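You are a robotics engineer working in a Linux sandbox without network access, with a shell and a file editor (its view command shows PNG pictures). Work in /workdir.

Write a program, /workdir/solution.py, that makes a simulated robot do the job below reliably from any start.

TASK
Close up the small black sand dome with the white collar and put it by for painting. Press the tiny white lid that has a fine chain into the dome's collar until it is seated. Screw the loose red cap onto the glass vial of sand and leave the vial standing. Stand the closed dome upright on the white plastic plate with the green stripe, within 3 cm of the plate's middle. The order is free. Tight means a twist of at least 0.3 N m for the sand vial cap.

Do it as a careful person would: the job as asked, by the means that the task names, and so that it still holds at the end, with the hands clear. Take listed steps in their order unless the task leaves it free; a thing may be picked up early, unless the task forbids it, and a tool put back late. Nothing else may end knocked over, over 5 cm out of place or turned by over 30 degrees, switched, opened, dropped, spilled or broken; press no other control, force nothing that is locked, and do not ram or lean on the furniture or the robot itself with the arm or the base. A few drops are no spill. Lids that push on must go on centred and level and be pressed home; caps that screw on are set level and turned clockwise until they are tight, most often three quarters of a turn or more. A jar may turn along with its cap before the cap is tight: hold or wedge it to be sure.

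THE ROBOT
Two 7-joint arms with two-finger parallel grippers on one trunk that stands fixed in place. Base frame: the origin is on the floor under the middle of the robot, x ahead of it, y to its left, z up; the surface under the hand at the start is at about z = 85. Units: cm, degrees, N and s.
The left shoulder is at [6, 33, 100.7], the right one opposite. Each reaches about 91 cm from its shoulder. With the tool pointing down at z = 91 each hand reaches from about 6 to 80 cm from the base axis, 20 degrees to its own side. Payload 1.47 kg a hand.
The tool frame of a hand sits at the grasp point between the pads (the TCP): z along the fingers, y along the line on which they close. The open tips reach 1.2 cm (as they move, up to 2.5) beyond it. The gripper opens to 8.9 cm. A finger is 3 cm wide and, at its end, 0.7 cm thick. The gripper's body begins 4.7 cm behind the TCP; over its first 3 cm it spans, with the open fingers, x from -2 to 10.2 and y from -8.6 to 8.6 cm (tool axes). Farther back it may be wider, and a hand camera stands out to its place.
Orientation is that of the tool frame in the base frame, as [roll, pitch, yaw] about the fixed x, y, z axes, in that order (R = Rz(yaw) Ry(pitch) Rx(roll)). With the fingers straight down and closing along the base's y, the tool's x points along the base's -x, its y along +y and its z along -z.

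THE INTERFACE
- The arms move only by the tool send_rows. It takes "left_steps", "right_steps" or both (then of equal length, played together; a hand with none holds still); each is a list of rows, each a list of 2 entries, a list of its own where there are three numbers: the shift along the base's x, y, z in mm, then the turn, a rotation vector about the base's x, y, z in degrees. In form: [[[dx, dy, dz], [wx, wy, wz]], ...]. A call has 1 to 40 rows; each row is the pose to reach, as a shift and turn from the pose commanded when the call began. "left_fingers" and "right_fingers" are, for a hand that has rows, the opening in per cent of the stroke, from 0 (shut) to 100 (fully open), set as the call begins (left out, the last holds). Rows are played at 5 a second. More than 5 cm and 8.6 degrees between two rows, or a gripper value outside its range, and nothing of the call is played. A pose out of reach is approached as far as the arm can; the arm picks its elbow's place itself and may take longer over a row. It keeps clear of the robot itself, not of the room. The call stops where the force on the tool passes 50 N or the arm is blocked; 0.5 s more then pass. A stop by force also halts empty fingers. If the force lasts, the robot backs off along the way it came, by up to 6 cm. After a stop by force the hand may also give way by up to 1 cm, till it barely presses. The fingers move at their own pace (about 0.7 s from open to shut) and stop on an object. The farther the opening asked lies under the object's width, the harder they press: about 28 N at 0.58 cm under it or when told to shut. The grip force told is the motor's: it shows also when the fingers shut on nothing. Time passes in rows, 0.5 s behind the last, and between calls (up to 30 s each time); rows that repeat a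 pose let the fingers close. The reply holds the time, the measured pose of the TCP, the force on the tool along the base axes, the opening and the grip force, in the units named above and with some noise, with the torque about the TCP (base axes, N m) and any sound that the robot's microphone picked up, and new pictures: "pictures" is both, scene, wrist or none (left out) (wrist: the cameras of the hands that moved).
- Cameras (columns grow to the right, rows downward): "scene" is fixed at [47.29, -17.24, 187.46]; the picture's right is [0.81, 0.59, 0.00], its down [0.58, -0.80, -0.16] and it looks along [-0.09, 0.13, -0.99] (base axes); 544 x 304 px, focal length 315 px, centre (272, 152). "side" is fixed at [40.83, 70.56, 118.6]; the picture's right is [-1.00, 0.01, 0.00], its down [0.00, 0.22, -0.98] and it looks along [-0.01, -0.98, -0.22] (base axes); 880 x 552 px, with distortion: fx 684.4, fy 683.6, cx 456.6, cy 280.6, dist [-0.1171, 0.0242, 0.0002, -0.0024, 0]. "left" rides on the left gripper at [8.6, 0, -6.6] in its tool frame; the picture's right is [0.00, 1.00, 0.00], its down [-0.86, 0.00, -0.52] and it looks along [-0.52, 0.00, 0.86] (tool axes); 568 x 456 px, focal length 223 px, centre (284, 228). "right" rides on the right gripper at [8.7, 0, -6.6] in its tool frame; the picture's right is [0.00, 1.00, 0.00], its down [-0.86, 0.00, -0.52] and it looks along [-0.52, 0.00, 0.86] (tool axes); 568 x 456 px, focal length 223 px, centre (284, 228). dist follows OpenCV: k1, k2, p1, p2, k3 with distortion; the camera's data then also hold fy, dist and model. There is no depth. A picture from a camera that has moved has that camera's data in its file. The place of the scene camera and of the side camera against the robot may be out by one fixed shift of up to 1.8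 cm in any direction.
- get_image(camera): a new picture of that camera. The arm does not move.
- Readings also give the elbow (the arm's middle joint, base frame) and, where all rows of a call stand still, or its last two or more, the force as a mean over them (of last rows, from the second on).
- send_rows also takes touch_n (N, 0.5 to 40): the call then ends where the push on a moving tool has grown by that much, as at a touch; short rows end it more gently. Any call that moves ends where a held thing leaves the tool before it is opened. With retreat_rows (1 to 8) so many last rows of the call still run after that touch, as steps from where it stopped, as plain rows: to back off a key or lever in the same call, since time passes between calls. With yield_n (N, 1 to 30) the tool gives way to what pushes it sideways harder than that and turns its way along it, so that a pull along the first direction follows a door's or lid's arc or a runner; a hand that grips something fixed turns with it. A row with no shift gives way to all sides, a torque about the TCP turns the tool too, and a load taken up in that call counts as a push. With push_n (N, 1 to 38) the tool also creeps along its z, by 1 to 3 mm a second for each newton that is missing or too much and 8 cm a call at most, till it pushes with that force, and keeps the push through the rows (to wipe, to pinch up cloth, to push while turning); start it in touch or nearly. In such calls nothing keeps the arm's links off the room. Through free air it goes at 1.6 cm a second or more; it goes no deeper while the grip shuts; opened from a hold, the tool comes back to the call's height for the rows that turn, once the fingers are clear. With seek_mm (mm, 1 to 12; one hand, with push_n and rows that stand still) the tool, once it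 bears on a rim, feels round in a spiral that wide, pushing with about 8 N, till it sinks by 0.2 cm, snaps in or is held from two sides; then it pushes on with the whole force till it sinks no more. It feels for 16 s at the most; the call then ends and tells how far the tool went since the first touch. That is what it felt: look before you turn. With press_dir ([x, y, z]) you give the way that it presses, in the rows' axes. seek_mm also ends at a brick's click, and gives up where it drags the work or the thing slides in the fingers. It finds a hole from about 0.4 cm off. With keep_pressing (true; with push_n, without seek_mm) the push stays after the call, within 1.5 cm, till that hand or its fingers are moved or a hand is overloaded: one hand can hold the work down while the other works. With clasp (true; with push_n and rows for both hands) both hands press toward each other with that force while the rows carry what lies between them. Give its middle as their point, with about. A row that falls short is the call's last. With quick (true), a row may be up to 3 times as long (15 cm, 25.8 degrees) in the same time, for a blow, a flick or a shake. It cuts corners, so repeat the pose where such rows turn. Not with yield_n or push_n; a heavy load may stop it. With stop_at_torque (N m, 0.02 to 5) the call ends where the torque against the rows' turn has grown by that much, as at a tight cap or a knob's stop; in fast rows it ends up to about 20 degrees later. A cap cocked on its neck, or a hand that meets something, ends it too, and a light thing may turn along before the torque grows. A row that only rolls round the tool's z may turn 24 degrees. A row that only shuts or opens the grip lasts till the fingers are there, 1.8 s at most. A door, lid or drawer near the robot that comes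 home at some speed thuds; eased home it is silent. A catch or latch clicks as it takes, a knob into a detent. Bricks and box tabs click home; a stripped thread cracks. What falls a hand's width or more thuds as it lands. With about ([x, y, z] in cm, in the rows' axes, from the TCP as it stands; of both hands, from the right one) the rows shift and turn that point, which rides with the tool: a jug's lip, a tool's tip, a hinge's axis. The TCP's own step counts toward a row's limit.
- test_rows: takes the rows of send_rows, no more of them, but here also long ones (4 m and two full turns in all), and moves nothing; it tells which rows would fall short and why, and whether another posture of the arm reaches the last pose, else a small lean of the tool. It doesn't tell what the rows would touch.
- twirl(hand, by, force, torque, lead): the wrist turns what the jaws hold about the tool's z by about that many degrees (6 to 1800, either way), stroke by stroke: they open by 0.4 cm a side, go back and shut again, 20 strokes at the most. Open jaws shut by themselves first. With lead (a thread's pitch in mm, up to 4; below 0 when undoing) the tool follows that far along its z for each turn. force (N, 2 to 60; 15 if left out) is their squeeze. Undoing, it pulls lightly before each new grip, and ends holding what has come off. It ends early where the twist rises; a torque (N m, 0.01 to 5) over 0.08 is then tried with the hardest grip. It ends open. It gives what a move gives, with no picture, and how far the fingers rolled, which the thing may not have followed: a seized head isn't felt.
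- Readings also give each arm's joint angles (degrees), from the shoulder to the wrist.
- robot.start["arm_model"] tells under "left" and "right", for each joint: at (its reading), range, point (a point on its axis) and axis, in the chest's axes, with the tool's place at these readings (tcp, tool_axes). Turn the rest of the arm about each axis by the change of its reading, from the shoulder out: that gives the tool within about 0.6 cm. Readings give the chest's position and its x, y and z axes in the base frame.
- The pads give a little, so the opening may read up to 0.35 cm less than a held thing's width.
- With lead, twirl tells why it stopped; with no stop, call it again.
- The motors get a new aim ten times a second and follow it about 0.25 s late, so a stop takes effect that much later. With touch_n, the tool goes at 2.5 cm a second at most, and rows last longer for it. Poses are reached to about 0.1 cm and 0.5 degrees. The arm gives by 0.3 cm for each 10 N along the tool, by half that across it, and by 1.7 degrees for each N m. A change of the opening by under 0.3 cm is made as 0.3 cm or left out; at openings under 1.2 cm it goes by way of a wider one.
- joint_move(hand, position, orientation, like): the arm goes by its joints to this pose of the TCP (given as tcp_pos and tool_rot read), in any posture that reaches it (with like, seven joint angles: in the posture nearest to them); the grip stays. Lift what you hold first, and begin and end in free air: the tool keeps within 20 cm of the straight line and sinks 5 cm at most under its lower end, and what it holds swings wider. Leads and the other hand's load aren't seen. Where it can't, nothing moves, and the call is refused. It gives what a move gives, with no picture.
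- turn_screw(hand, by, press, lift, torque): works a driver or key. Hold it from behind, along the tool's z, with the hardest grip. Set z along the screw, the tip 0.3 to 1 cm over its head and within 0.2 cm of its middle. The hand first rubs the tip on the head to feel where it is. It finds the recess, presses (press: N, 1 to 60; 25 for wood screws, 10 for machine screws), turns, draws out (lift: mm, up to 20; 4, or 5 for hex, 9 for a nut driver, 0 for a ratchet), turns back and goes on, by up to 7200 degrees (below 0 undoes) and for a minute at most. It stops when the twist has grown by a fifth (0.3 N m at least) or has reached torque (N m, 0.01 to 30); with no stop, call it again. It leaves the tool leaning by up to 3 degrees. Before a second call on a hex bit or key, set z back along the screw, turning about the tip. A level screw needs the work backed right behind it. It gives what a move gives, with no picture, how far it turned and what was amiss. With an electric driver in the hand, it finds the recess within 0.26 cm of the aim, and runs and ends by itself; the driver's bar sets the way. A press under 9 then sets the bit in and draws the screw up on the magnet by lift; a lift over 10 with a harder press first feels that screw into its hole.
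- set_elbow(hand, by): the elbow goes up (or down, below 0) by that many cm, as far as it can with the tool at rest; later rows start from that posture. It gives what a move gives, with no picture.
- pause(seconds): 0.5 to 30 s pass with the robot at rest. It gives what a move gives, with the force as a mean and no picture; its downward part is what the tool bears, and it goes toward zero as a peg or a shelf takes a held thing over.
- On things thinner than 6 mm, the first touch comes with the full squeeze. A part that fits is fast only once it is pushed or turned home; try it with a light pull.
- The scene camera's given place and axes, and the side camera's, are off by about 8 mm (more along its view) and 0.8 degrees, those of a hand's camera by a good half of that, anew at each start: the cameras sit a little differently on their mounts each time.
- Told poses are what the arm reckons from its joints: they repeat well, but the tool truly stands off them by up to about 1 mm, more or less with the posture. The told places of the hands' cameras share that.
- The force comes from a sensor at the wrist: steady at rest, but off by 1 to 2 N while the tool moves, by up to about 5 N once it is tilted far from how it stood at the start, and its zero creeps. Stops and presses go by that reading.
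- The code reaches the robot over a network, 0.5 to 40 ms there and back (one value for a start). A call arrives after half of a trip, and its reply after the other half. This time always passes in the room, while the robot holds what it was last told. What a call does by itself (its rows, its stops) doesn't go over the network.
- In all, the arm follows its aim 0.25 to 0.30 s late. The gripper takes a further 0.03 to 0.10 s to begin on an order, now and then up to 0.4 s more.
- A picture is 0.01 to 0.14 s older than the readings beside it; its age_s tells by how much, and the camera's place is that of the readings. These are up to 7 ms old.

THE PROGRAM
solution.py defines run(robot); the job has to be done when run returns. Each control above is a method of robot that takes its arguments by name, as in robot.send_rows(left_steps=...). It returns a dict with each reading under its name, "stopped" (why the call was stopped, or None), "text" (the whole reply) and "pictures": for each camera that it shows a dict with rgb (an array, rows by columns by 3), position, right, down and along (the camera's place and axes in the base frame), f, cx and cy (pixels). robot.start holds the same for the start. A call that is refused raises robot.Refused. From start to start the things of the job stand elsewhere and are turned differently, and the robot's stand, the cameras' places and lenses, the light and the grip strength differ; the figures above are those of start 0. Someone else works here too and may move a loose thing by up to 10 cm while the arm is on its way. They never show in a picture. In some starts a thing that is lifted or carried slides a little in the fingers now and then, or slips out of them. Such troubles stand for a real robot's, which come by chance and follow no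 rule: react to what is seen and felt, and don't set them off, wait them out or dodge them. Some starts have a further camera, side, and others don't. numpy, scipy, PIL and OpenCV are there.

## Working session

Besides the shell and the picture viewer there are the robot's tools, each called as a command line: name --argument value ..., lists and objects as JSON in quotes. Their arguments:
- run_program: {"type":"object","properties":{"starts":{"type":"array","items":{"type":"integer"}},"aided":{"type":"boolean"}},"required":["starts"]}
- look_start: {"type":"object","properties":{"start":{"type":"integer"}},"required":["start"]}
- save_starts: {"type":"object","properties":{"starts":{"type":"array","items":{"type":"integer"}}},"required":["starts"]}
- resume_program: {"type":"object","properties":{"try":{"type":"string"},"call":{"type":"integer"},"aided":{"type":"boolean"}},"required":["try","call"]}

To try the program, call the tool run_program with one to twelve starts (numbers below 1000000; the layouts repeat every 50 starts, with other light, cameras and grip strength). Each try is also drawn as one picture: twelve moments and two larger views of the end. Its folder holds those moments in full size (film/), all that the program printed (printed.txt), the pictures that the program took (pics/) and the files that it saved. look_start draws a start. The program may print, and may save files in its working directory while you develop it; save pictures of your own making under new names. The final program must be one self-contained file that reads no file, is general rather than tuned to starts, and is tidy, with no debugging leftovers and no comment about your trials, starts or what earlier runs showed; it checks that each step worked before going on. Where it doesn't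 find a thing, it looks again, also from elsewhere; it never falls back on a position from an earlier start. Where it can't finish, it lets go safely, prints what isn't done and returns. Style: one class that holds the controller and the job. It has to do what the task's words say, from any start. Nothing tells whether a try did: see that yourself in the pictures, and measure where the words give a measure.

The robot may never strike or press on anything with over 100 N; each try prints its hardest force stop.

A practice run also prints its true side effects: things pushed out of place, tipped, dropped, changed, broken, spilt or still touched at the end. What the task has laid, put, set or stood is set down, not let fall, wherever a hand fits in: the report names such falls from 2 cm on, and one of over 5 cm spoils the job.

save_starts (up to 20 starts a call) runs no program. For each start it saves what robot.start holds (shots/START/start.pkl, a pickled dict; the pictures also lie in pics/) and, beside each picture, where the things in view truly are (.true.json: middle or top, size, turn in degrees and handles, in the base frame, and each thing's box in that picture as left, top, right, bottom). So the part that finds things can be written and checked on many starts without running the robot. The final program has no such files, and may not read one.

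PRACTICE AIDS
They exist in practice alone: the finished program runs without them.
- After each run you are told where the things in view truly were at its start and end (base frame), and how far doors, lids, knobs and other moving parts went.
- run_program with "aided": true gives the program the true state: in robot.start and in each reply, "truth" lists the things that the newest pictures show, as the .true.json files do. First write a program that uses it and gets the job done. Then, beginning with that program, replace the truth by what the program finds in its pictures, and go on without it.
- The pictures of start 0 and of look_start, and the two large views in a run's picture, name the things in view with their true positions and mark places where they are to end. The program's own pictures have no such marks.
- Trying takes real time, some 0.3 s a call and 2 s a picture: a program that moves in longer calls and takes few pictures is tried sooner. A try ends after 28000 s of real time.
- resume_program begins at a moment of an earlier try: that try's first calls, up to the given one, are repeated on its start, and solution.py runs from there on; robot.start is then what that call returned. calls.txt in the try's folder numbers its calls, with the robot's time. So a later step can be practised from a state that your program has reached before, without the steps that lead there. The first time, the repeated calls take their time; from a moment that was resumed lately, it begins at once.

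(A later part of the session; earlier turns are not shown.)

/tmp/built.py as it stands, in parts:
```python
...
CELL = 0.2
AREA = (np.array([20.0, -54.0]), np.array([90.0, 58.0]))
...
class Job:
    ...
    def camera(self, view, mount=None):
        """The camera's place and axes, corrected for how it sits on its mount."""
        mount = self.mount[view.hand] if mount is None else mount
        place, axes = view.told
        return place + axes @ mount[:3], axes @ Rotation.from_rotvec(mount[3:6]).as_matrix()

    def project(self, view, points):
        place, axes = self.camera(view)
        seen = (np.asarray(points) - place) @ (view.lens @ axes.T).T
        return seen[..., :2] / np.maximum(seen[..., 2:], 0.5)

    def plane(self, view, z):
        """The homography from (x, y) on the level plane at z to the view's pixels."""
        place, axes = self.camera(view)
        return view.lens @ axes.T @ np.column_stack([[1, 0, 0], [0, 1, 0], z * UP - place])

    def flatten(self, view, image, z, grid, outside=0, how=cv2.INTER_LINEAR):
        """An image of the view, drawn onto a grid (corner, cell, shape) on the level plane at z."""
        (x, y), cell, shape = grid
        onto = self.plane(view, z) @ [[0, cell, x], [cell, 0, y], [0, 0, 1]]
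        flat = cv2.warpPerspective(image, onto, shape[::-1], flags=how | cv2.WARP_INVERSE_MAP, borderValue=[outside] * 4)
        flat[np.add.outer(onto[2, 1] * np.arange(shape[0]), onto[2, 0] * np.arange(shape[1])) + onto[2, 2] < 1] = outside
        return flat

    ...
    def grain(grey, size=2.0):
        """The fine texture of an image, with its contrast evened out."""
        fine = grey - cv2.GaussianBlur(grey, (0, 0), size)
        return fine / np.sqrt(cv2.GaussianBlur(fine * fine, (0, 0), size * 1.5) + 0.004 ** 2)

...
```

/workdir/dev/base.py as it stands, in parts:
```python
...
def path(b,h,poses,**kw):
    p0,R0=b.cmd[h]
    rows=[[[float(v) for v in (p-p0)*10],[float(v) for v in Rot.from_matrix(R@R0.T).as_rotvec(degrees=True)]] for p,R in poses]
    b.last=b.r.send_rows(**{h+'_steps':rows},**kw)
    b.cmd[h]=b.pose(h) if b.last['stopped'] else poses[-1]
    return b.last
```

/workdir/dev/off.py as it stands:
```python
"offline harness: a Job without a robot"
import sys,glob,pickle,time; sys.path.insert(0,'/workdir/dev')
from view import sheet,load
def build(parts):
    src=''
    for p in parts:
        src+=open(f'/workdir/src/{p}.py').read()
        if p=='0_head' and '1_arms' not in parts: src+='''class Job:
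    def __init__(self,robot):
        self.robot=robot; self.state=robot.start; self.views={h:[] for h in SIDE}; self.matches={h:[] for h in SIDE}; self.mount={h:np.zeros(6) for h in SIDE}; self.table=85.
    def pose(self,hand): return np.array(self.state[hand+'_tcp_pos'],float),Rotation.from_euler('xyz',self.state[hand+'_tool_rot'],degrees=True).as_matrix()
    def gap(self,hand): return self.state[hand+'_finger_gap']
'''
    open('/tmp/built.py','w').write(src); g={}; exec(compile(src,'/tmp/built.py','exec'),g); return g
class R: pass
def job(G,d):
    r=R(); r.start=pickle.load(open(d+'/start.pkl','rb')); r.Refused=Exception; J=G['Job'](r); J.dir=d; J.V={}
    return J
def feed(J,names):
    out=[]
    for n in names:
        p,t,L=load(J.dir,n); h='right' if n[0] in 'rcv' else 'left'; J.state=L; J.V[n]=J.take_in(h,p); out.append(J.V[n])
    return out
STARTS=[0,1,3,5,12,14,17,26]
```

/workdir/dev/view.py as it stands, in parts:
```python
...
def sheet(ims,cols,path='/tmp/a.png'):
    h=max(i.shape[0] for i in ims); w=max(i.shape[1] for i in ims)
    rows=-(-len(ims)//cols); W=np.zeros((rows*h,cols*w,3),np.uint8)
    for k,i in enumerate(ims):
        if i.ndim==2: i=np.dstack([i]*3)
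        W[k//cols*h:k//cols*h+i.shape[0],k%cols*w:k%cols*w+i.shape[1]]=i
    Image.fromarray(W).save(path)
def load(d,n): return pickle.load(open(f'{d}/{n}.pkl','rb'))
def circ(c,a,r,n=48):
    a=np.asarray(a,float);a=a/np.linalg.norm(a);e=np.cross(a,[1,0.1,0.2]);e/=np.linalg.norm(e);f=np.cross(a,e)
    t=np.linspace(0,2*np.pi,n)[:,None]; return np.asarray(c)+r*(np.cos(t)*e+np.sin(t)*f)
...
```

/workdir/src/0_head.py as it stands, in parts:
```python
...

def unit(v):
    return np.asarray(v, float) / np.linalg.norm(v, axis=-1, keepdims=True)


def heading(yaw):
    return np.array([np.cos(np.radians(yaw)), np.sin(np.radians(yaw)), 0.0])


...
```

View /tmp/a.png

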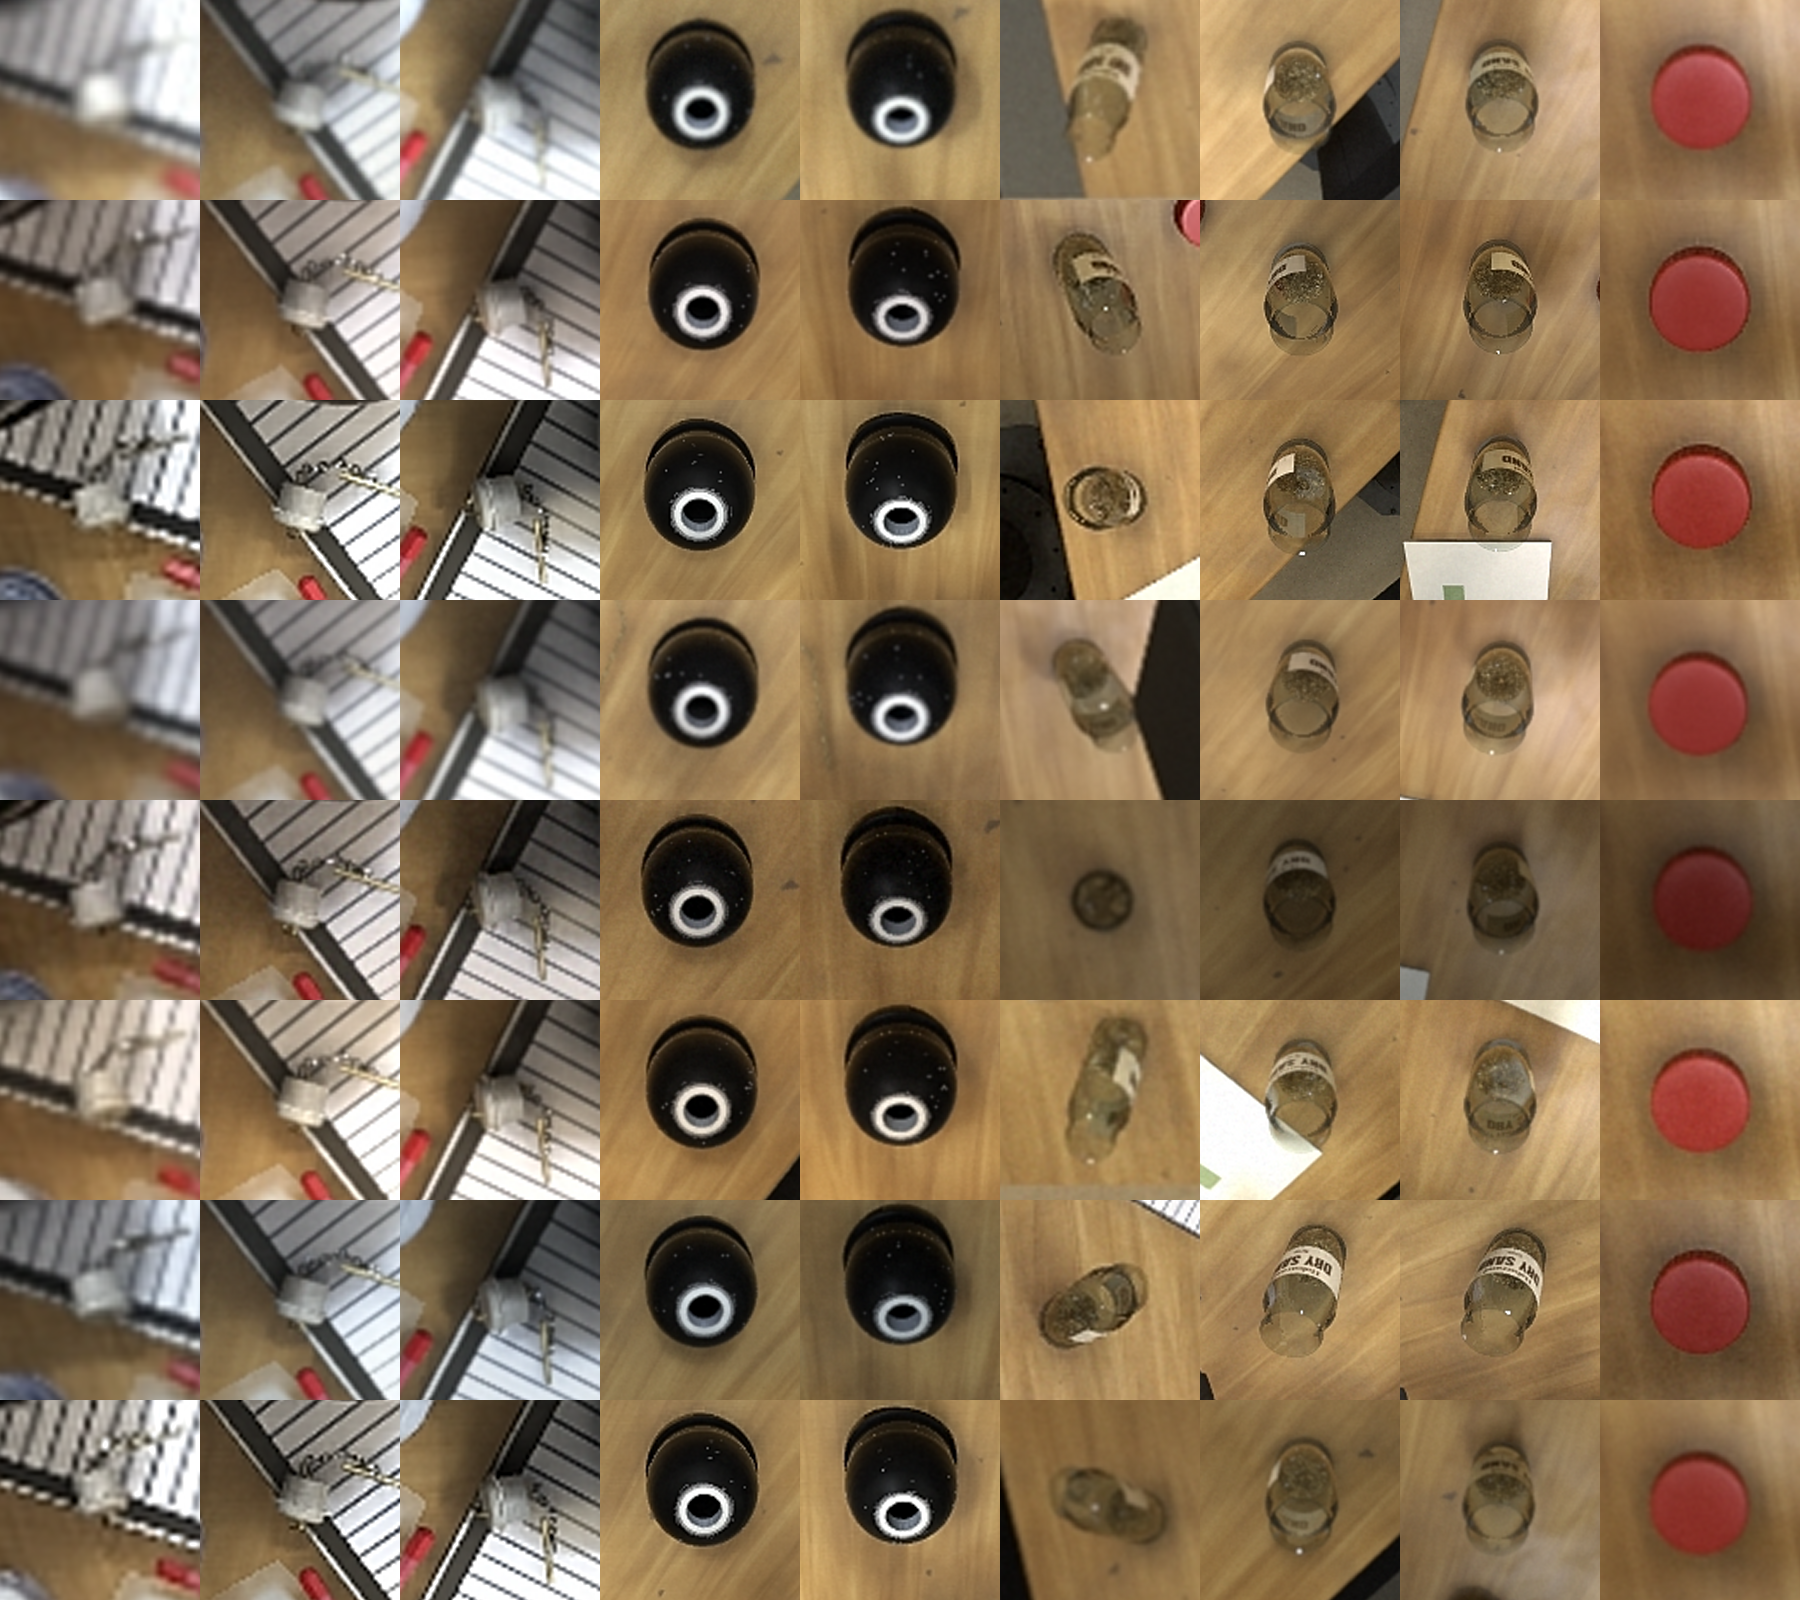

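```bash
cd /workdir; cat > src/3_relief.py <<'E'
    # ---- the relief of the table ----

    def sweep(self, views):
        """Give each view the height of what its pixels show, by trying level planes against the other views."""
        rows, columns = views[0].grey.shape
        marks = []
        for view in views:
            soft = cv2.GaussianBlur(view.log, (0, 0), 0.7)
            grey = soft.mean(2)
            marks.append(np.dstack([0.5 * self.grain(grey), 2 * (grey - np.median(grey[view.free > 0])),
                                    4 * (soft[..., 0] - soft[..., 2]), 9 * (1 - view.free)]).astype(np.float32))
        for view, own in zip(views, marks):
            room = self.camera(view)[0][2] - self.table
            levels = self.table + room * (1 - 1 / np.append(np.arange(0.995, 1.09, 0.005), 1.09 * 1.012 ** np.arange(75)))
            best, view.heights = np.full((2, rows, columns), 1.3, np.float32)
            view.heights[:] = np.nan
            for z in levels:
                first, second = np.full((2, rows, columns), 3, np.float32)
                back = np.linalg.inv(self.plane(view, z))
                for other, theirs in zip(views, marks):
                    if other is not view:
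                        moved = cv2.warpPerspective(theirs, self.plane(other, z) @ back, (columns, rows),
                                                    flags=cv2.INTER_LINEAR | cv2.WARP_INVERSE_MAP, borderValue=[9] * 4)
                        cost = cv2.blur(np.minimum(cv2.transform(cv2.absdiff(moved, own), np.ones((1, 4))), 2), (7, 7))
                        first, second = np.minimum(first, cost), np.minimum(second, np.maximum(first, cost))
                cost = (first + second) / 2 + 0.04 * (z > self.table + 1.8)
                better = (cost < best) & (view.free > 0)
                best[better], view.heights[better] = cost[better], z
            view.heights = cv2.medianBlur(np.nan_to_num(view.heights), 5)
            view.heights[view.heights == 0] = np.nan

    def fuse(self, views, low, high):
        """Redraw the relief between two corners from swept views, wherever enough of them see it."""
        first, last = (np.clip(self.cell(corner), 0, self.relief.shape) for corner in (low, high))
        window = np.s_[first[0]:last[0], first[1]:last[1]]
        grid = (AREA[0] + first * CELL, CELL, tuple(last - first))
        relief, sure = np.zeros(grid[2], np.float32), np.zeros(grid[2], bool)
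        for height in np.arange(0, 19, 0.15):
            z = self.table + height
            below = z - np.array([self.flatten(view, view.heights, z, grid, np.nan, cv2.INTER_NEAREST) for view in views])
            slack = 0.2 + 0.03 * height
            hits, free = (abs(below) < slack).sum(0), (below > slack).sum(0)
            solid = (hits >= 2) & (hits > 2 * free) & ((free == 0) | (height < 6) | (hits >= 4))
            relief[solid] = height - np.where(abs(below) < slack, below, 0).sum(0)[solid] / hits[solid]
            sure |= solid
        self.relief[window][sure] = relief[sure]
        self.known[window] |= sure

    @staticmethod
    def cell(point):
        return np.round((np.asarray(point)[..., :2] - AREA[0]) / CELL).astype(int)

E
cat >> dev/off.py <<'E'
import numpy as np,cv2
def prep(G,s,d='027'):
    J=job(G,f'/workdir/runs/{d}_start{s}'); J.mount,J.table=pickle.load(open(J.dir+'/mount.pkl','rb')); J.T=pickle.load(open(J.dir+'/T.pkl','rb'))
    J.relief=np.zeros(J.cell(G['AREA'][1]),np.float32); J.known=J.relief>0
    return J
def show(J):
    im=cv2.applyColorMap((np.sqrt(np.clip(J.relief/16,0,1))*255).astype(np.uint8),cv2.COLORMAP_TURBO)[...,::-1].copy(); im[~J.known]=128
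    return im[::-1,::-1].copy()
def cr(J,v,X,half,out=200,curves=()):
    X=np.asarray(X,float); u,w=J.project(v,X); place,axes=J.camera(v); z=(X-place)@axes[:,2]; k=out/(2*half*v.lens[0,0]/z)
    im=cv2.warpAffine(v.rgb,np.array([[k,0,out/2-k*u],[0,k,out/2-k*w]]),(out,out),flags=cv2.INTER_CUBIC).clip(0,255).astype(np.uint8)
    for n,c in enumerate(curves):
        for q in (J.project(v,np.atleast_2d(c))-[u,w])*k+out/2: cv2.circle(im,tuple((q*16).round().astype(int)),12,[(255,0,0),(0,255,0),(0,128,255),(255,255,0),(255,0,255)][n%5],-1,cv2.LINE_AA,4)
    return im
E
cat > /tmp/v.py <<'E'
import sys; sys.path.insert(0,'dev')
from off import *
G=build(['0_head','2_eyes','3_relief'])
ims=[]
for s in (0,5,12,14,17,26):
    J=prep(G,s); t=time.time(); vs=[]
    for h in 'lr':
        v=feed(J,[f'{h}s{k}' for k in range(5)]); J.sweep(v); vs+=v
    t1=time.time()-t; J.fuse(vs,*G['AREA']); print(t1,time.time()-t)
    ims.append(show(J))
sheet(ims,3)
E
python /tmp/v.py
```

```text
22.410269260406494 25.41230010986328
16.167186975479126 18.30172371864319
15.02302360534668 17.264835834503174
13.644781589508057 15.792814016342163
13.403005599975586 15.563447952270508
13.294414758682251 15.680186748504639
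```

View /tmp/a.png

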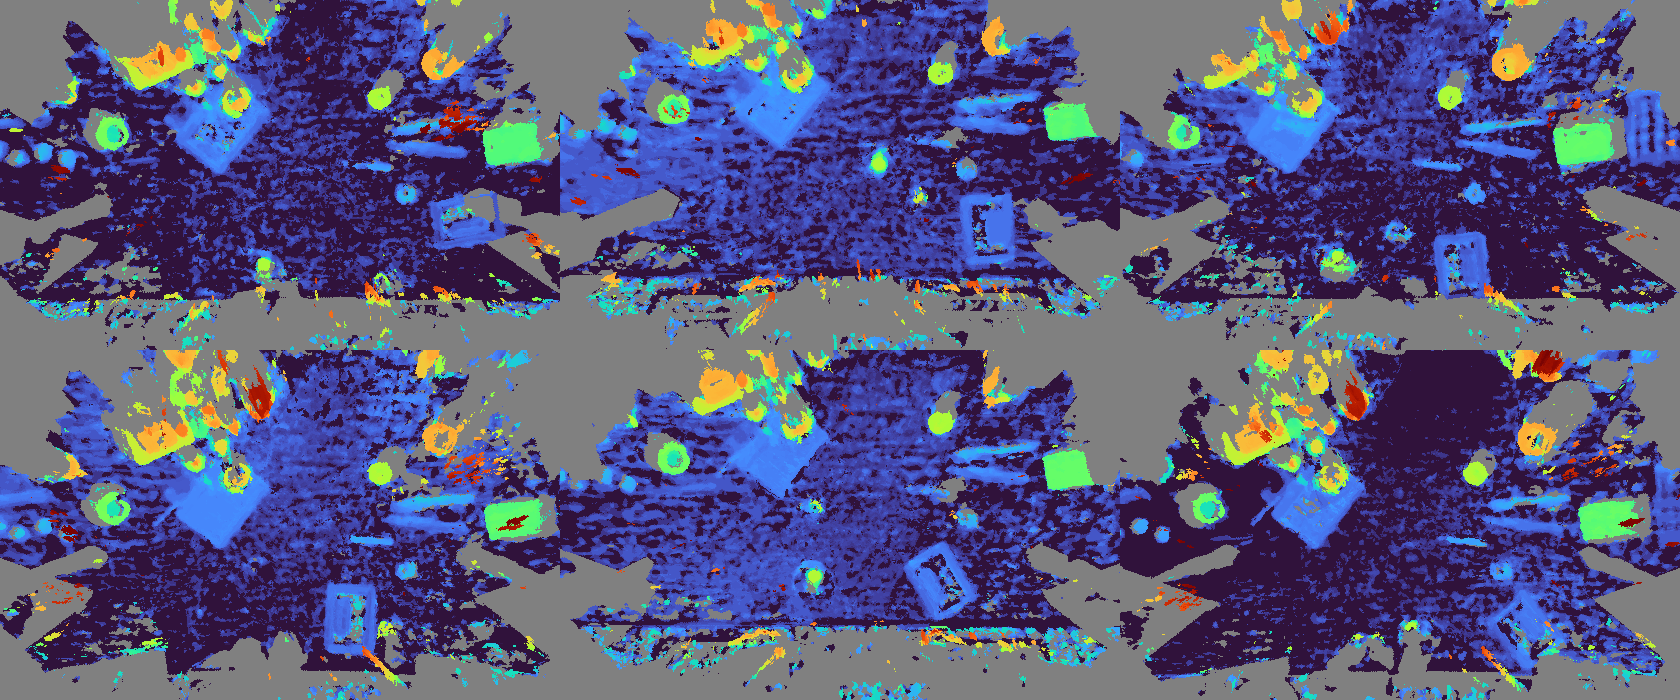

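```bash
cd /workdir; cat > src/4_find.py <<'E'
    # ---- finding the things ----

    @staticmethod
    def likeness(view, stuff):
        """How much each pixel looks like this stuff, from 0 to 1."""
        def ramp(values, no, yes):
            return np.clip((values - no) / (yes - no), 0, 1)

        red, green, blue = cv2.split(view.log)
        warm, light = red - blue, view.grey - np.median(view.grey[(view.free > 0) & (red - blue > 0.3)])
        if stuff == "black":
            return ramp(light, -0.5, -1.3)
        if stuff == "red":
            return ramp(red - green, 0.3, 0.8)
        if stuff == "green":
            return ramp(green - red, 0.0, 0.08) * ramp(green - blue, 0.08, 0.2)
        if stuff == "white":
            return ramp(abs(warm), 0.5, 0.15) * ramp(light, -0.7, -0.1)
        around = [cv2.medianBlur(np.uint8(np.clip(image * 80 + 128, 0, 255)), 71) / np.float32(80) - 1.6
                  for image in (light, warm)]
        return (ramp(np.maximum((around[0] - light) / 0.3, (around[1] - warm) / 0.15), 0.15, 1)
                * ramp(light, -1.3, -0.9) * ramp(warm, 0.1, 0.25) * ramp(red - green, 0.45, 0.3))

    def section(self, views, stuff, height):
        """How much the views agree that this stuff fills each cell at this height."""
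        grid = (AREA[0], CELL, self.relief.shape)
        seen = np.sort([self.flatten(view, np.where(view.free, self.likeness(view, stuff), np.float32(np.nan)),
                                     self.table + height, grid, np.nan) for view in views], axis=0)
        count = (~np.isnan(seen)).sum(0)
        lower = np.arange(len(views))[:, None, None] < (count + 1) // 2
        return np.where(count >= 2, np.where(lower, seen, 0).sum(0) / np.maximum((count + 1) // 2, 1), 0).astype(np.float32)

    @staticmethod
    def band(image, inner, outer):
        """The mean over a ring round each cell."""
        reach = np.arange(-int(outer / CELL), int(outer / CELL) + 1) * CELL
        radius = np.hypot(*np.meshgrid(reach, reach))
        ring = np.float32((radius >= inner) & (radius <= outer))
        return cv2.filter2D(image, -1, ring / ring.sum())

    def spot(self, views, name):
        """Places where the thing may be, with their merit, the best first."""
        def blob(stuff, height, inner, outer):
            cut = self.section(views, stuff, height)
            return self.band(cut, 0, inner) - self.band(cut, outer, outer * 1.4)

        if name == "dome":
            merit = np.minimum(blob("black", 2.0, 2.0, 2.9) * 1.5, self.band(self.section(views, "white", 4.4), 0.6, 0.9) * 1.5)
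        elif name == "cap":
            merit = blob("red", 0.8, 1.2, 1.9)
        elif name == "vial":
            merit = (blob("sand", 1.0, 1.3, 2.0) + blob("sand", 3.0, 1.3, 2.0) + blob("sand", 5.0, 1.3, 2.0)) / 3
        elif name == "plate":
            merit = np.minimum(self.band(self.section(views, "green", 0.4), 0, 0.8),
                               self.band(self.section(views, "white", 0.4), 0, 2.5) * 2.5)
        else:
            merit = np.maximum(blob("white", 0.7, 0.5, 0.95), blob("white", 1.1, 0.5, 0.95))
        peaks = np.argwhere((merit == ndimage.maximum_filter(merit, 15)) & (merit > 0.15))
        return sorted(((merit[tuple(peak)], AREA[0] + peak * CELL) for peak in peaks), key=lambda found: -found[0])

E
cat > /tmp/v.py <<'E'
import sys; sys.path.insert(0,'dev')
from off import *
G=build(['0_head','2_eyes','3_relief','4_find'])
N={'dome':'sand dome','cap':'sand vial cap','vial':'sand vial','plate':'styrene plate','lid':'chained dome lid'}
for s in STARTS:
    J=prep(G,s); t=time.time(); vs=feed(J,[f'{h}s{k}' for h in 'lr' for k in range(5)]); out=[]
    for n,k in N.items():
        c=J.spot(vs,n); d=[np.hypot(*(p-J.T[k][:2])) for m,p in c]
        tol=4 if n=='plate' else 1.2
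        i=[j for j in range(len(c)) if d[j]<tol]; o=[j for j in range(len(c)) if d[j]>=tol+1]
        out.append(f"{n} "+(f"#{i[0]} {c[i[0]][0]:.2f} e{d[i[0]]:.1f}" if i else 'MISS')+(f" vs {c[o[0]][0]:.2f}@{c[o[0]][1].round().astype(int)}" if o else ''))
    print(s,' | '.join(out),round(time.time()-t))
E
python /tmp/v.py
```

```text
0 dome #0 0.93 e0.1 vs 0.38@[ 27 -26] | cap #0 0.61 e0.0 | vial #0 0.55 e0.4 vs 0.43@[71 21] | plate #0 0.65 e2.1 | lid #3 0.69 e0.3 vs 0.85@[59 48] 1
1 dome #0 0.95 e0.1 vs 0.34@[ 28 -27] | cap #0 0.37 e0.4 | vial #0 0.68 e0.1 vs 0.36@[77 40] | plate #0 0.41 e1.7 | lid #0 0.72 e0.1 vs 0.64@[70 32] 1
3 dome #0 0.92 e0.1 vs 0.37@[ 27 -26] | cap #0 0.39 e0.4 | vial #0 0.60 e0.2 vs 0.40@[77 41] | plate #0 0.43 e2.5 | lid #1 0.75 e0.4 vs 0.76@[63 54] 1
5 dome #0 0.84 e0.2 vs 0.38@[27 27] | cap #0 0.67 e0.3 | vial #0 0.80 e0.0 vs 0.44@[ 88 -33] | plate #0 0.58 e2.0 | lid #3 0.73 e0.1 vs 0.77@[63 44] 1
12 dome #0 0.93 e0.2 vs 0.37@[ 28 -27] | cap #0 0.42 e0.2 vs 0.18@[61 35] | vial #0 0.71 e0.1 vs 0.42@[71 31] | plate #0 0.38 e1.6 | lid #2 0.63 e0.2 vs 0.65@[66 32] 1
14 dome #0 1.04 e0.2 vs 0.32@[ 25 -25] | cap #0 0.69 e0.0 vs 0.17@[56 25] | vial #0 0.67 e0.2 vs 0.53@[67 58] | plate #0 0.31 e2.5 vs 0.18@[86 14] | lid #17 0.48 e0.1 vs 0.78@[ 65 -54] 1
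17 dome #0 1.02 e0.1 vs 0.40@[ 27 -27] | cap #0 0.64 e0.4 | vial #0 0.67 e0.2 vs 0.44@[ 86 -32] | plate #0 0.75 e1.9 | lid #3 0.77 e0.1 vs 0.91@[63 44] 1
26 dome #0 0.96 e0.1 vs 0.33@[ 25 -26] | cap #0 0.71 e0.3 | vial #0 0.63 e0.4 vs 0.37@[67 26] | plate #0 0.52 e1.6 vs 0.23@[84 17] | lid #1 0.66 e0.1 vs 0.66@[60 27] 1
```

```bash
cd /workdir; python - <<'E'
import re
s=open('src/4_find.py').read()
s=s.replace('''        warm, light = red - blue, view.grey - np.median(view.grey[(view.free > 0) & (red - blue > 0.3)])
''','''        wood = (view.free > 0) & (red - blue > 0.3)
        warm, light = red - blue - np.median((red - blue)[wood]) + 0.58, view.grey - np.median(view.grey[wood])
''').replace('ramp(red - green, 0.3, 0.8)','ramp(red - green, 0.3, 0.65)')
open('src/4_find.py','w').write(s)
E
cat > /tmp/v.py <<'E'
import sys; sys.path.insert(0,'dev')
from off import *
G=build(['0_head','2_eyes','3_relief','4_find'])
ims=[]
for s in (14,0,17):
    J=prep(G,s); vs=feed(J,[f'{h}s{k}' for h in 'lr' for k in range(5)]); X=J.T['chained dome lid']
    for v in vs[:5]+vs[9:]: ims.append(cr(J,v,X,3.5))
    c=J.section(vs,'white',1.1); i,j=J.cell(X); ims.append(cv2.resize((c[i-20:i+20,j-20:j+20][::-1,::-1]*255).astype(np.uint8),(200,200)))
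    for v in vs[:5]+vs[9:]:
        v.rgb=np.dstack([J.likeness(v,'white')*255]*2+[v.free*100.]).astype(np.float32); ims.append(cr(J,v,X,3.5))
    ims.append(ims[-7])
    print([(round(float(m),2),*(p-X[:2]+[68.6,16.3]).round().astype(int).tolist()) for m,p in J.spot(vs,'lid')[:14]])
sheet(ims,7)
E
python /tmp/v.py
```

```text
[(0.86, 58, 44), (0.79, 72, 58), (0.76, 70, -54), (0.69, 59, 48), (0.65, 65, 22), (0.64, 59, -54), (0.62, 69, 16), (0.6, 67, -54), (0.59, 66, -54), (0.58, 61, -54), (0.58, 68, 19), (0.57, 84, -35), (0.56, 67, 6), (0.56, 36, -8)]
[(0.75, 59, 48), (0.74, 58, 44), (0.72, 57, -54), (0.67, 69, 17), (0.67, 65, 22), (0.64, 88, 31), (0.6, 66, -54), (0.59, 88, -35), (0.58, 74, 47), (0.57, 70, -54), (0.57, 63, -54), (0.56, 73, 49), (0.56, 58, 53), (0.56, 42, -30)]
[(0.8, 58, 44), (0.77, 15, 26), (0.77, 59, 48), (0.75, 64, -54), (0.75, 69, 16), (0.75, 59, -54), (0.73, 57, -54), (0.72, 15, 24), (0.66, 65, 22), (0.6, 58, 53), (0.59, 75, 47), (0.59, 73, 50), (0.57, 68, 7), (0.56, 36, -23)]
```

View /tmp/a.png

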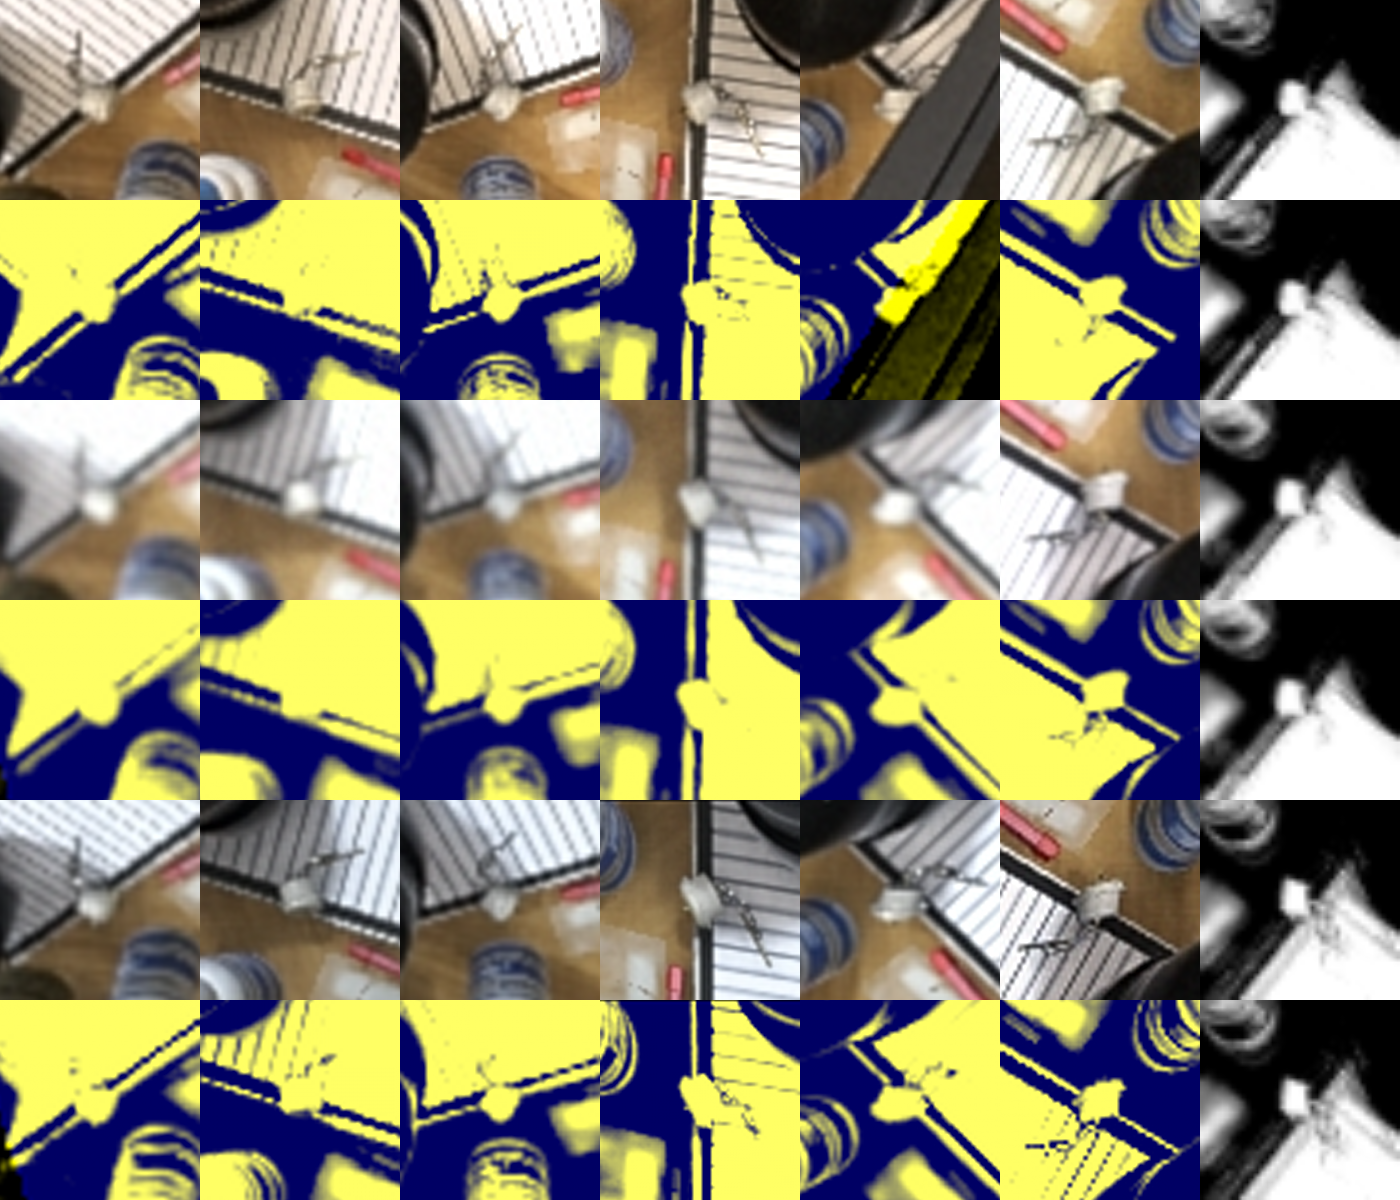

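```bash
cd /workdir; cat > /tmp/v.py <<'E'
import sys; sys.path.insert(0,'dev')
from off import *
G=build(['0_head','2_eyes','3_relief','4_find'])
ims=[[],[]]
for s in STARTS:
    J=prep(G,s); X=J.T['chained dome lid']
    for k,names in enumerate(([f'ls{k}' for k in range(5)],[f'lid{k}' for k in range(4)])):
        vs=feed(J,names); J.sweep(vs); J.relief[:]=0; J.known[:]=0; J.fuse(vs,X[:2]-12,X[:2]+12)
        i,j=J.cell(X); r=J.relief[i-40:i+40,j-40:j+40]
        im=cv2.applyColorMap((np.clip(r/4,0,1)*255).astype(np.uint8),cv2.COLORMAP_TURBO)[...,::-1].copy(); im[~J.known[i-40:i+40,j-40:j+40]]=128
        ims[k].append(cv2.resize(im[::-1,::-1],None,fx=3,fy=3,interpolation=cv2.INTER_NEAREST))
sheet(ims[0]+ims[1],8)
E
python /tmp/v.py
```

```text
(no output)
```

View /tmp/a.png

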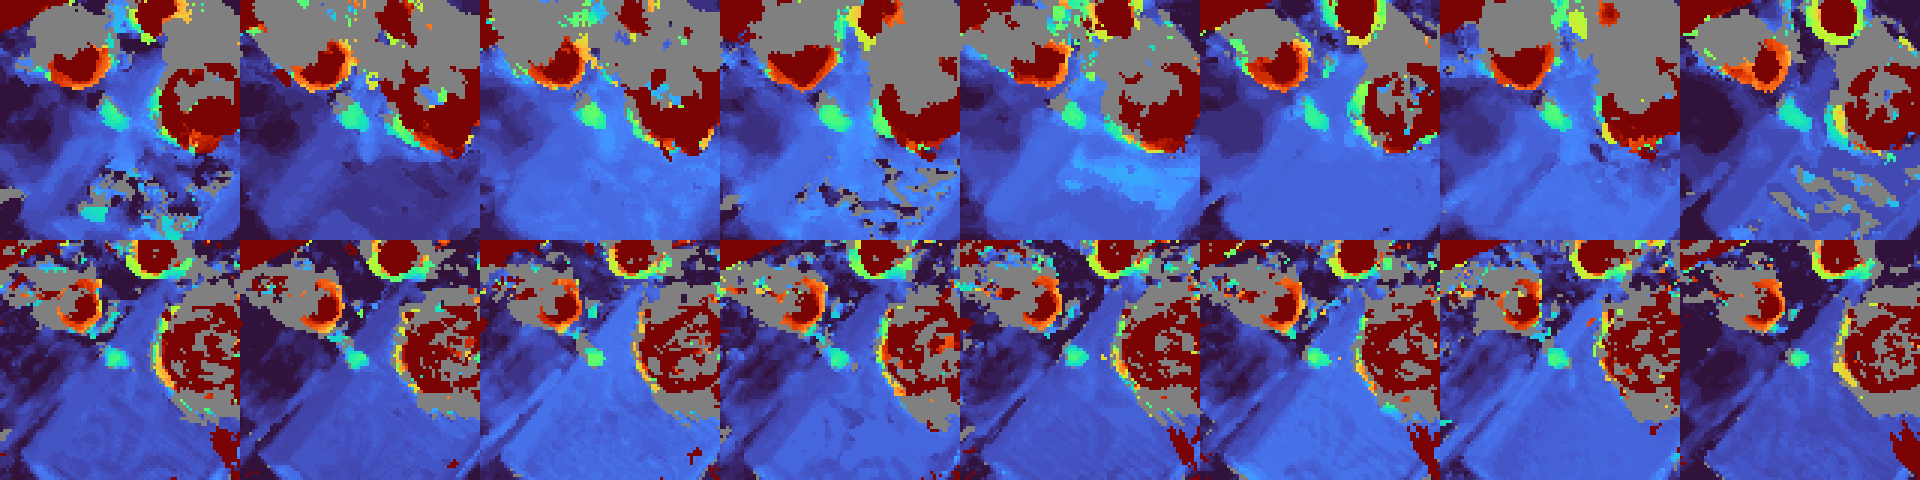

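```bash
cd /workdir; python - <<'E'
s=open('src/4_find.py').read()
s=s.replace('''    @staticmethod
    def likeness(view, stuff):''','''    def likeness(self, view, stuff):''')
s=s.replace('''        if stuff == "white":
            return ramp(abs(warm), 0.5, 0.15) * ramp(light, -0.7, -0.1)
''','''        white = ramp(abs(warm), 0.5, 0.15) * ramp(light, -0.7, -0.1)
        if stuff == "white":
            return white
        if stuff == "small white":
            height = np.nan_to_num(view.heights) - np.float32(self.table)
            return white * ramp(height, 0.7, 1.1) * ramp(height, 2.6, 2.1)
''')
s=s.replace('''np.maximum(blob("white", 0.7, 0.5, 0.95), blob("white", 1.1, 0.5, 0.95))''','''np.maximum(blob("small white", 1.0, 0.5, 1.1), blob("small white", 1.4, 0.5, 1.1))''')
open('src/4_find.py','w').write(s)
E
cat > /tmp/v.py <<'E'
import sys; sys.path.insert(0,'dev')
from off import *
G=build(['0_head','2_eyes','3_relief','4_find'])
for s in STARTS:
    J=prep(G,s); X=J.T['chained dome lid']; al=[]
    for k,names in enumerate(([f'ls{k}' for k in range(5)],[f'rs{k}' for k in range(5)],[f'lid{k}' for k in range(4)])):
        vs=feed(J,names); J.sweep(vs); al.append(vs)
    pickle.dump({n:v.heights for n,v in J.V.items()},open(J.dir+'/H.pkl','wb'))
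    for vs in (al[0]+al[1],al[2]):
        print(s,*[f"{m:.2f}@{(p-X[:2]+[68.6,16.3]).round().astype(int)}" for m,p in J.spot(vs,'lid')[:7]])
E
python /tmp/v.py
```

```text
0 0.97@[68 16] 0.79@[ 48 -34] 0.78@[73 44] 0.68@[71 44] 0.66@[ 62 -54] 0.64@[82  7] 0.64@[85  4]
0 0.92@[69 16] 0.62@[71 48] 0.35@[60 48] 0.34@[86  6] 0.34@[58 44] 0.31@[62 37] 0.24@[61 34]
1 0.97@[68 16] 0.62@[83  5] 0.48@[38 -5] 0.45@[72 18] 0.44@[68 14] 0.44@[ 26 -55] 0.42@[ 28 -58]
1 0.87@[68 16] 0.69@[41 -2] 0.40@[62 36] 0.21@[60 48] 0.21@[66  3] 0.20@[61 34] 0.18@[82 15]
3 0.95@[69 16] 0.57@[82  5] 0.52@[58 44] 0.49@[59 48] 0.46@[ 23 -59] 0.35@[ 28 -62] 0.33@[ 26 -56]
3 0.88@[69 16] 0.38@[60 48] 0.36@[62 36] 0.33@[58 44] 0.33@[70 46] 0.22@[67  2] 0.19@[62 33]
5 0.98@[68 16] 0.77@[71 43] 0.69@[58 44] 0.62@[59 48] 0.49@[58 54] 0.44@[82  6] 0.42@[60 58]
5 0.94@[69 16] 0.38@[63 37] 0.26@[67  0] 0.26@[60 49] 0.25@[58 44] 0.22@[80 15] 0.20@[78 16]
12 0.91@[69 16] 0.67@[82  7] 0.63@[ 35 -19] 0.48@[85  4] 0.36@[ 39 -19] 0.33@[ 29 -51] 0.30@[ 29 -60]
12 0.88@[69 16] 0.42@[70 45] 0.33@[60 48] 0.31@[63 37] 0.30@[71 48] 0.29@[58 44]
14 0.92@[68 16] 0.67@[72 44] 0.65@[82  6] 0.62@[ 44 -14] 0.45@[ 30 -42] 0.41@[ 30 -45] 0.41@[ 30 -47]
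14 0.87@[69 16] 0.69@[71 44] 0.35@[63 37] 0.34@[58 44] 0.33@[ 46 -10] 0.29@[60 48] 0.27@[86  7]
17 0.95@[68 16] 0.69@[70 44] 0.49@[82  7] 0.48@[ 29 -36] 0.41@[59 58] 0.39@[ 29 -42] 0.38@[ 27 -40]
17 0.91@[69 16] 0.32@[63 37] 0.27@[58 44] 0.19@[61 34] 0.17@[78 16] 0.16@[66  3]
26 0.67@[72 43] 0.60@[82  6] 0.60@[68 16] 0.54@[84  4] 0.48@[ 30 -46] 0.47@[ 30 -49] 0.44@[ 39 -27]
26 0.78@[69 16] 0.66@[87  6] 0.38@[71 45] 0.38@[81 15] 0.33@[63 37] 0.32@[67  2] 0.21@[58 44]
```

```bash
cd /workdir; python - <<'E'
s=open('src/0_head.py').read()
s=s.replace('''

def unit(v)''','''
# Turned shapes as (height along the axis, radius), in cm.
LID = np.array([(-0.57, 0.56), (-0.05, 0.70), (0.10, 0.70), (0.30, 0.55)])
COLLAR = np.array([(0.0, 0.95)])
CAP = np.array([(-0.55, 1.45), (0.5, 1.45)])
VIAL = np.array([(0.1, 1.4), (5.4, 1.4)])


def unit(v)''',1)
s=s.replace('''def heading(yaw):
    return np.array([np.cos(np.radians(yaw)), np.sin(np.radians(yaw)), 0.0])
''','''def heading(yaw, tilt=90.0):
    """The direction with this bearing, so many degrees off the vertical."""
    yaw, tilt = np.radians(np.broadcast_arrays(yaw, tilt))
    return np.stack([np.cos(yaw) * np.sin(tilt), np.sin(yaw) * np.sin(tilt), np.cos(tilt)], axis=-1)
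''')
open('src/0_head.py','w').write(s)
E
cat > src/5_fit.py <<'E'
    # ---- fitting shapes to the pictures ----

    @staticmethod
    def sample(image, pixels):
        pixels = np.float32(pixels).reshape(len(pixels), -1, 2)
        return cv2.remap(image, pixels[..., 0], pixels[..., 1], cv2.INTER_LINEAR)

    def outline(self, view, shape, centres, axes):
        """For each pose of a turned shape: its middle in the view, points round its outline and their normals."""
        one = unit(np.cross(axes, [0.31, 0.23, 0.11]))
        turn = heading(np.arange(0, 360, 15))[:, :2]
        rim = np.einsum("tk,knd->ntd", turn, np.array([one, np.cross(axes, one)]))
        rims = np.concatenate([(centres + axes * height)[:, None] + rim * radius for height, radius in shape], axis=1)
        pixels = self.project(view, rims)
        middle = pixels.mean(1, keepdims=True)
        ways = heading(np.arange(0, 360, 7.5))[:, :2]
        reach = ((pixels - middle) @ ways.T).max(1)[:, None] / np.maximum(ways @ ways.T, 1e-3)
        return middle, middle + reach.min(2)[..., None] * ways, ways[reach.argmin(2)]

    def judge(self, views, shape, stuff):
        """A function that tells, for each view, how well poses (x, y, z, bearing, tilt) fit the edges in it."""
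        images = []
        for view in views:
            red, _, blue = cv2.split(view.log)
            colour = view.log[..., 0] - view.log[..., 1] if stuff == "red" else red - blue
            like = np.ones_like(red) if stuff is None else self.likeness(view, stuff)
            images.append(cv2.GaussianBlur(np.dstack([view.grey, 1.5 * colour, like, np.float32(view.free)]), (0, 0), 0.6))

        def merits(poses):
            found = []
            for view, image in zip(views, images):
                middle, rim, normals = self.outline(view, shape, poses[:, :3], heading(poses[:, 3], poses[:, 4]))
                near, far, inside = (self.sample(image, pixels) for pixels in
                                     (rim - 0.8 * normals, rim + 0.8 * normals, rim - 2.0 * normals))
                edge = np.sqrt(np.linalg.norm(near[..., :2] - far[..., :2], axis=2) + 0.02) - 0.15
                found.append((edge * inside[..., 2] * far[..., 3] - 0.15 * (1 - inside[..., 2])).mean(1))
            return np.array(found)

        return merits

    def climb(self, merits, guess, spread, rounds=22):
        """The best pose near a guess, by random search, with its merit."""
        kept, merit = np.empty((0, len(guess))), np.empty(0)
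        for k in range(rounds):
            seeds = kept[self.random.integers(len(kept), size=80)] if k else np.tile(guess, (240, 1))
            tries = seeds + self.random.normal(size=seeds.shape) * spread * 0.84 ** k
            kept, merit = np.vstack([kept, tries]), np.append(merit, merits(tries).mean(0))
            best = np.argsort(-merit)[:12]
            kept, merit = kept[best], merit[best]
        return kept.mean(0), merit[0]

E
sed -i 's/self.table=85\./self.table=85.; self.random=np.random.default_rng(0)/' dev/off.py
cat >> dev/off.py <<'E'
def rims(J,G,shape,pose):
    from view import circ
    a=G['heading'](pose[3],pose[4]); return [np.vstack([circ(pose[:3]+a*h,a,r,24) for h,r in shape])]
np.set_printoptions(precision=2,suppress=True,linewidth=200)
E
cat > /tmp/v.py <<'E'
import sys; sys.path.insert(0,'dev')
from off import *
G=build(['0_head','2_eyes','3_relief','4_find','5_fit'])
ims=[]
for s in STARTS:
    J=prep(G,s); X=J.T['chained dome lid']; vs=feed(J,[f'lid{k}' for k in range(4)]); H=pickle.load(open(J.dir+'/H.pkl','rb'))
    for n,v in J.V.items(): v.heights=H[n]
    t=time.time(); p=J.spot(vs,'lid')[0][1]; m=J.judge(vs,G['LID'],'white')
    R=[J.climb(m,np.r_[p,86,a,85],np.array([.2,.2,.2,15,15])) for a in range(0,360,45)]; R.sort(key=lambda r:-r[1])
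    print(s,R[0][0]-np.r_[X[:2],0,0,0],*[f'{r[1]:.3f}@{r[0][3]:.0f}/{r[0][4]:.0f}' for r in R],round(time.time()-t,1))
    if s in(0,3,12,17): ims+=[cr(J,v,R[0][0][:3],1.5,240,c) for c in(rims(J,G,G['LID'],R[0][0]),()) for v in vs]
sheet(ims,8)
E
python /tmp/v.py
```

```text
0 [-0.14  0.19 86.19 86.73 85.31] 0.314@87/85 0.313@87/85 0.313@87/86 0.313@88/85 0.298@262/94 0.298@262/94 0.297@263/94 0.289@-80/111 1.4
1 [-0.25  0.09 86.41 91.82 68.41] 0.360@92/68 0.360@92/69 0.360@91/69 0.346@266/111 0.346@267/111 0.345@260/98 0.308@-25/102 0.291@157/78 1.4
3 [-0.1   0.19 86.38 88.43 79.21] 0.436@88/79 0.436@92/71 0.434@89/80 0.426@264/100 0.426@264/100 0.426@264/100 0.426@-96/100 0.322@190/64 1.4
5 [-0.22  0.01 86.36 89.21 95.88] 0.335@89/96 0.334@88/92 0.334@92/69 0.318@264/110 0.317@269/105 0.317@269/85 0.294@-35/113 0.281@178/62 1.4
12 [-0.    0.17 86.18 86.78 83.12] 0.383@87/83 0.383@87/84 0.382@85/83 0.374@267/97 0.374@267/97 0.373@267/97 0.367@-92/97 0.308@138/85 1.4
14 [-0.12  0.09 86.19 87.43 82.92] 0.376@87/83 0.376@88/83 0.376@87/83 0.368@265/97 0.367@265/97 0.367@-95/97 0.367@265/97 0.294@184/68 1.3
17 [-0.13  0.1  86.18 89.05 67.16] 0.357@89/67 0.357@89/67 0.356@89/67 0.342@272/111 0.342@272/110 0.341@266/111 0.304@-50/116 0.296@185/59 1.3
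26 [-0.12  0.03 86.13 88.76 78.07] 0.440@89/78 0.439@89/78 0.439@92/76 0.422@-94/106 0.421@267/98 0.421@266/106 0.420@266/98 0.345@170/127 1.3
```

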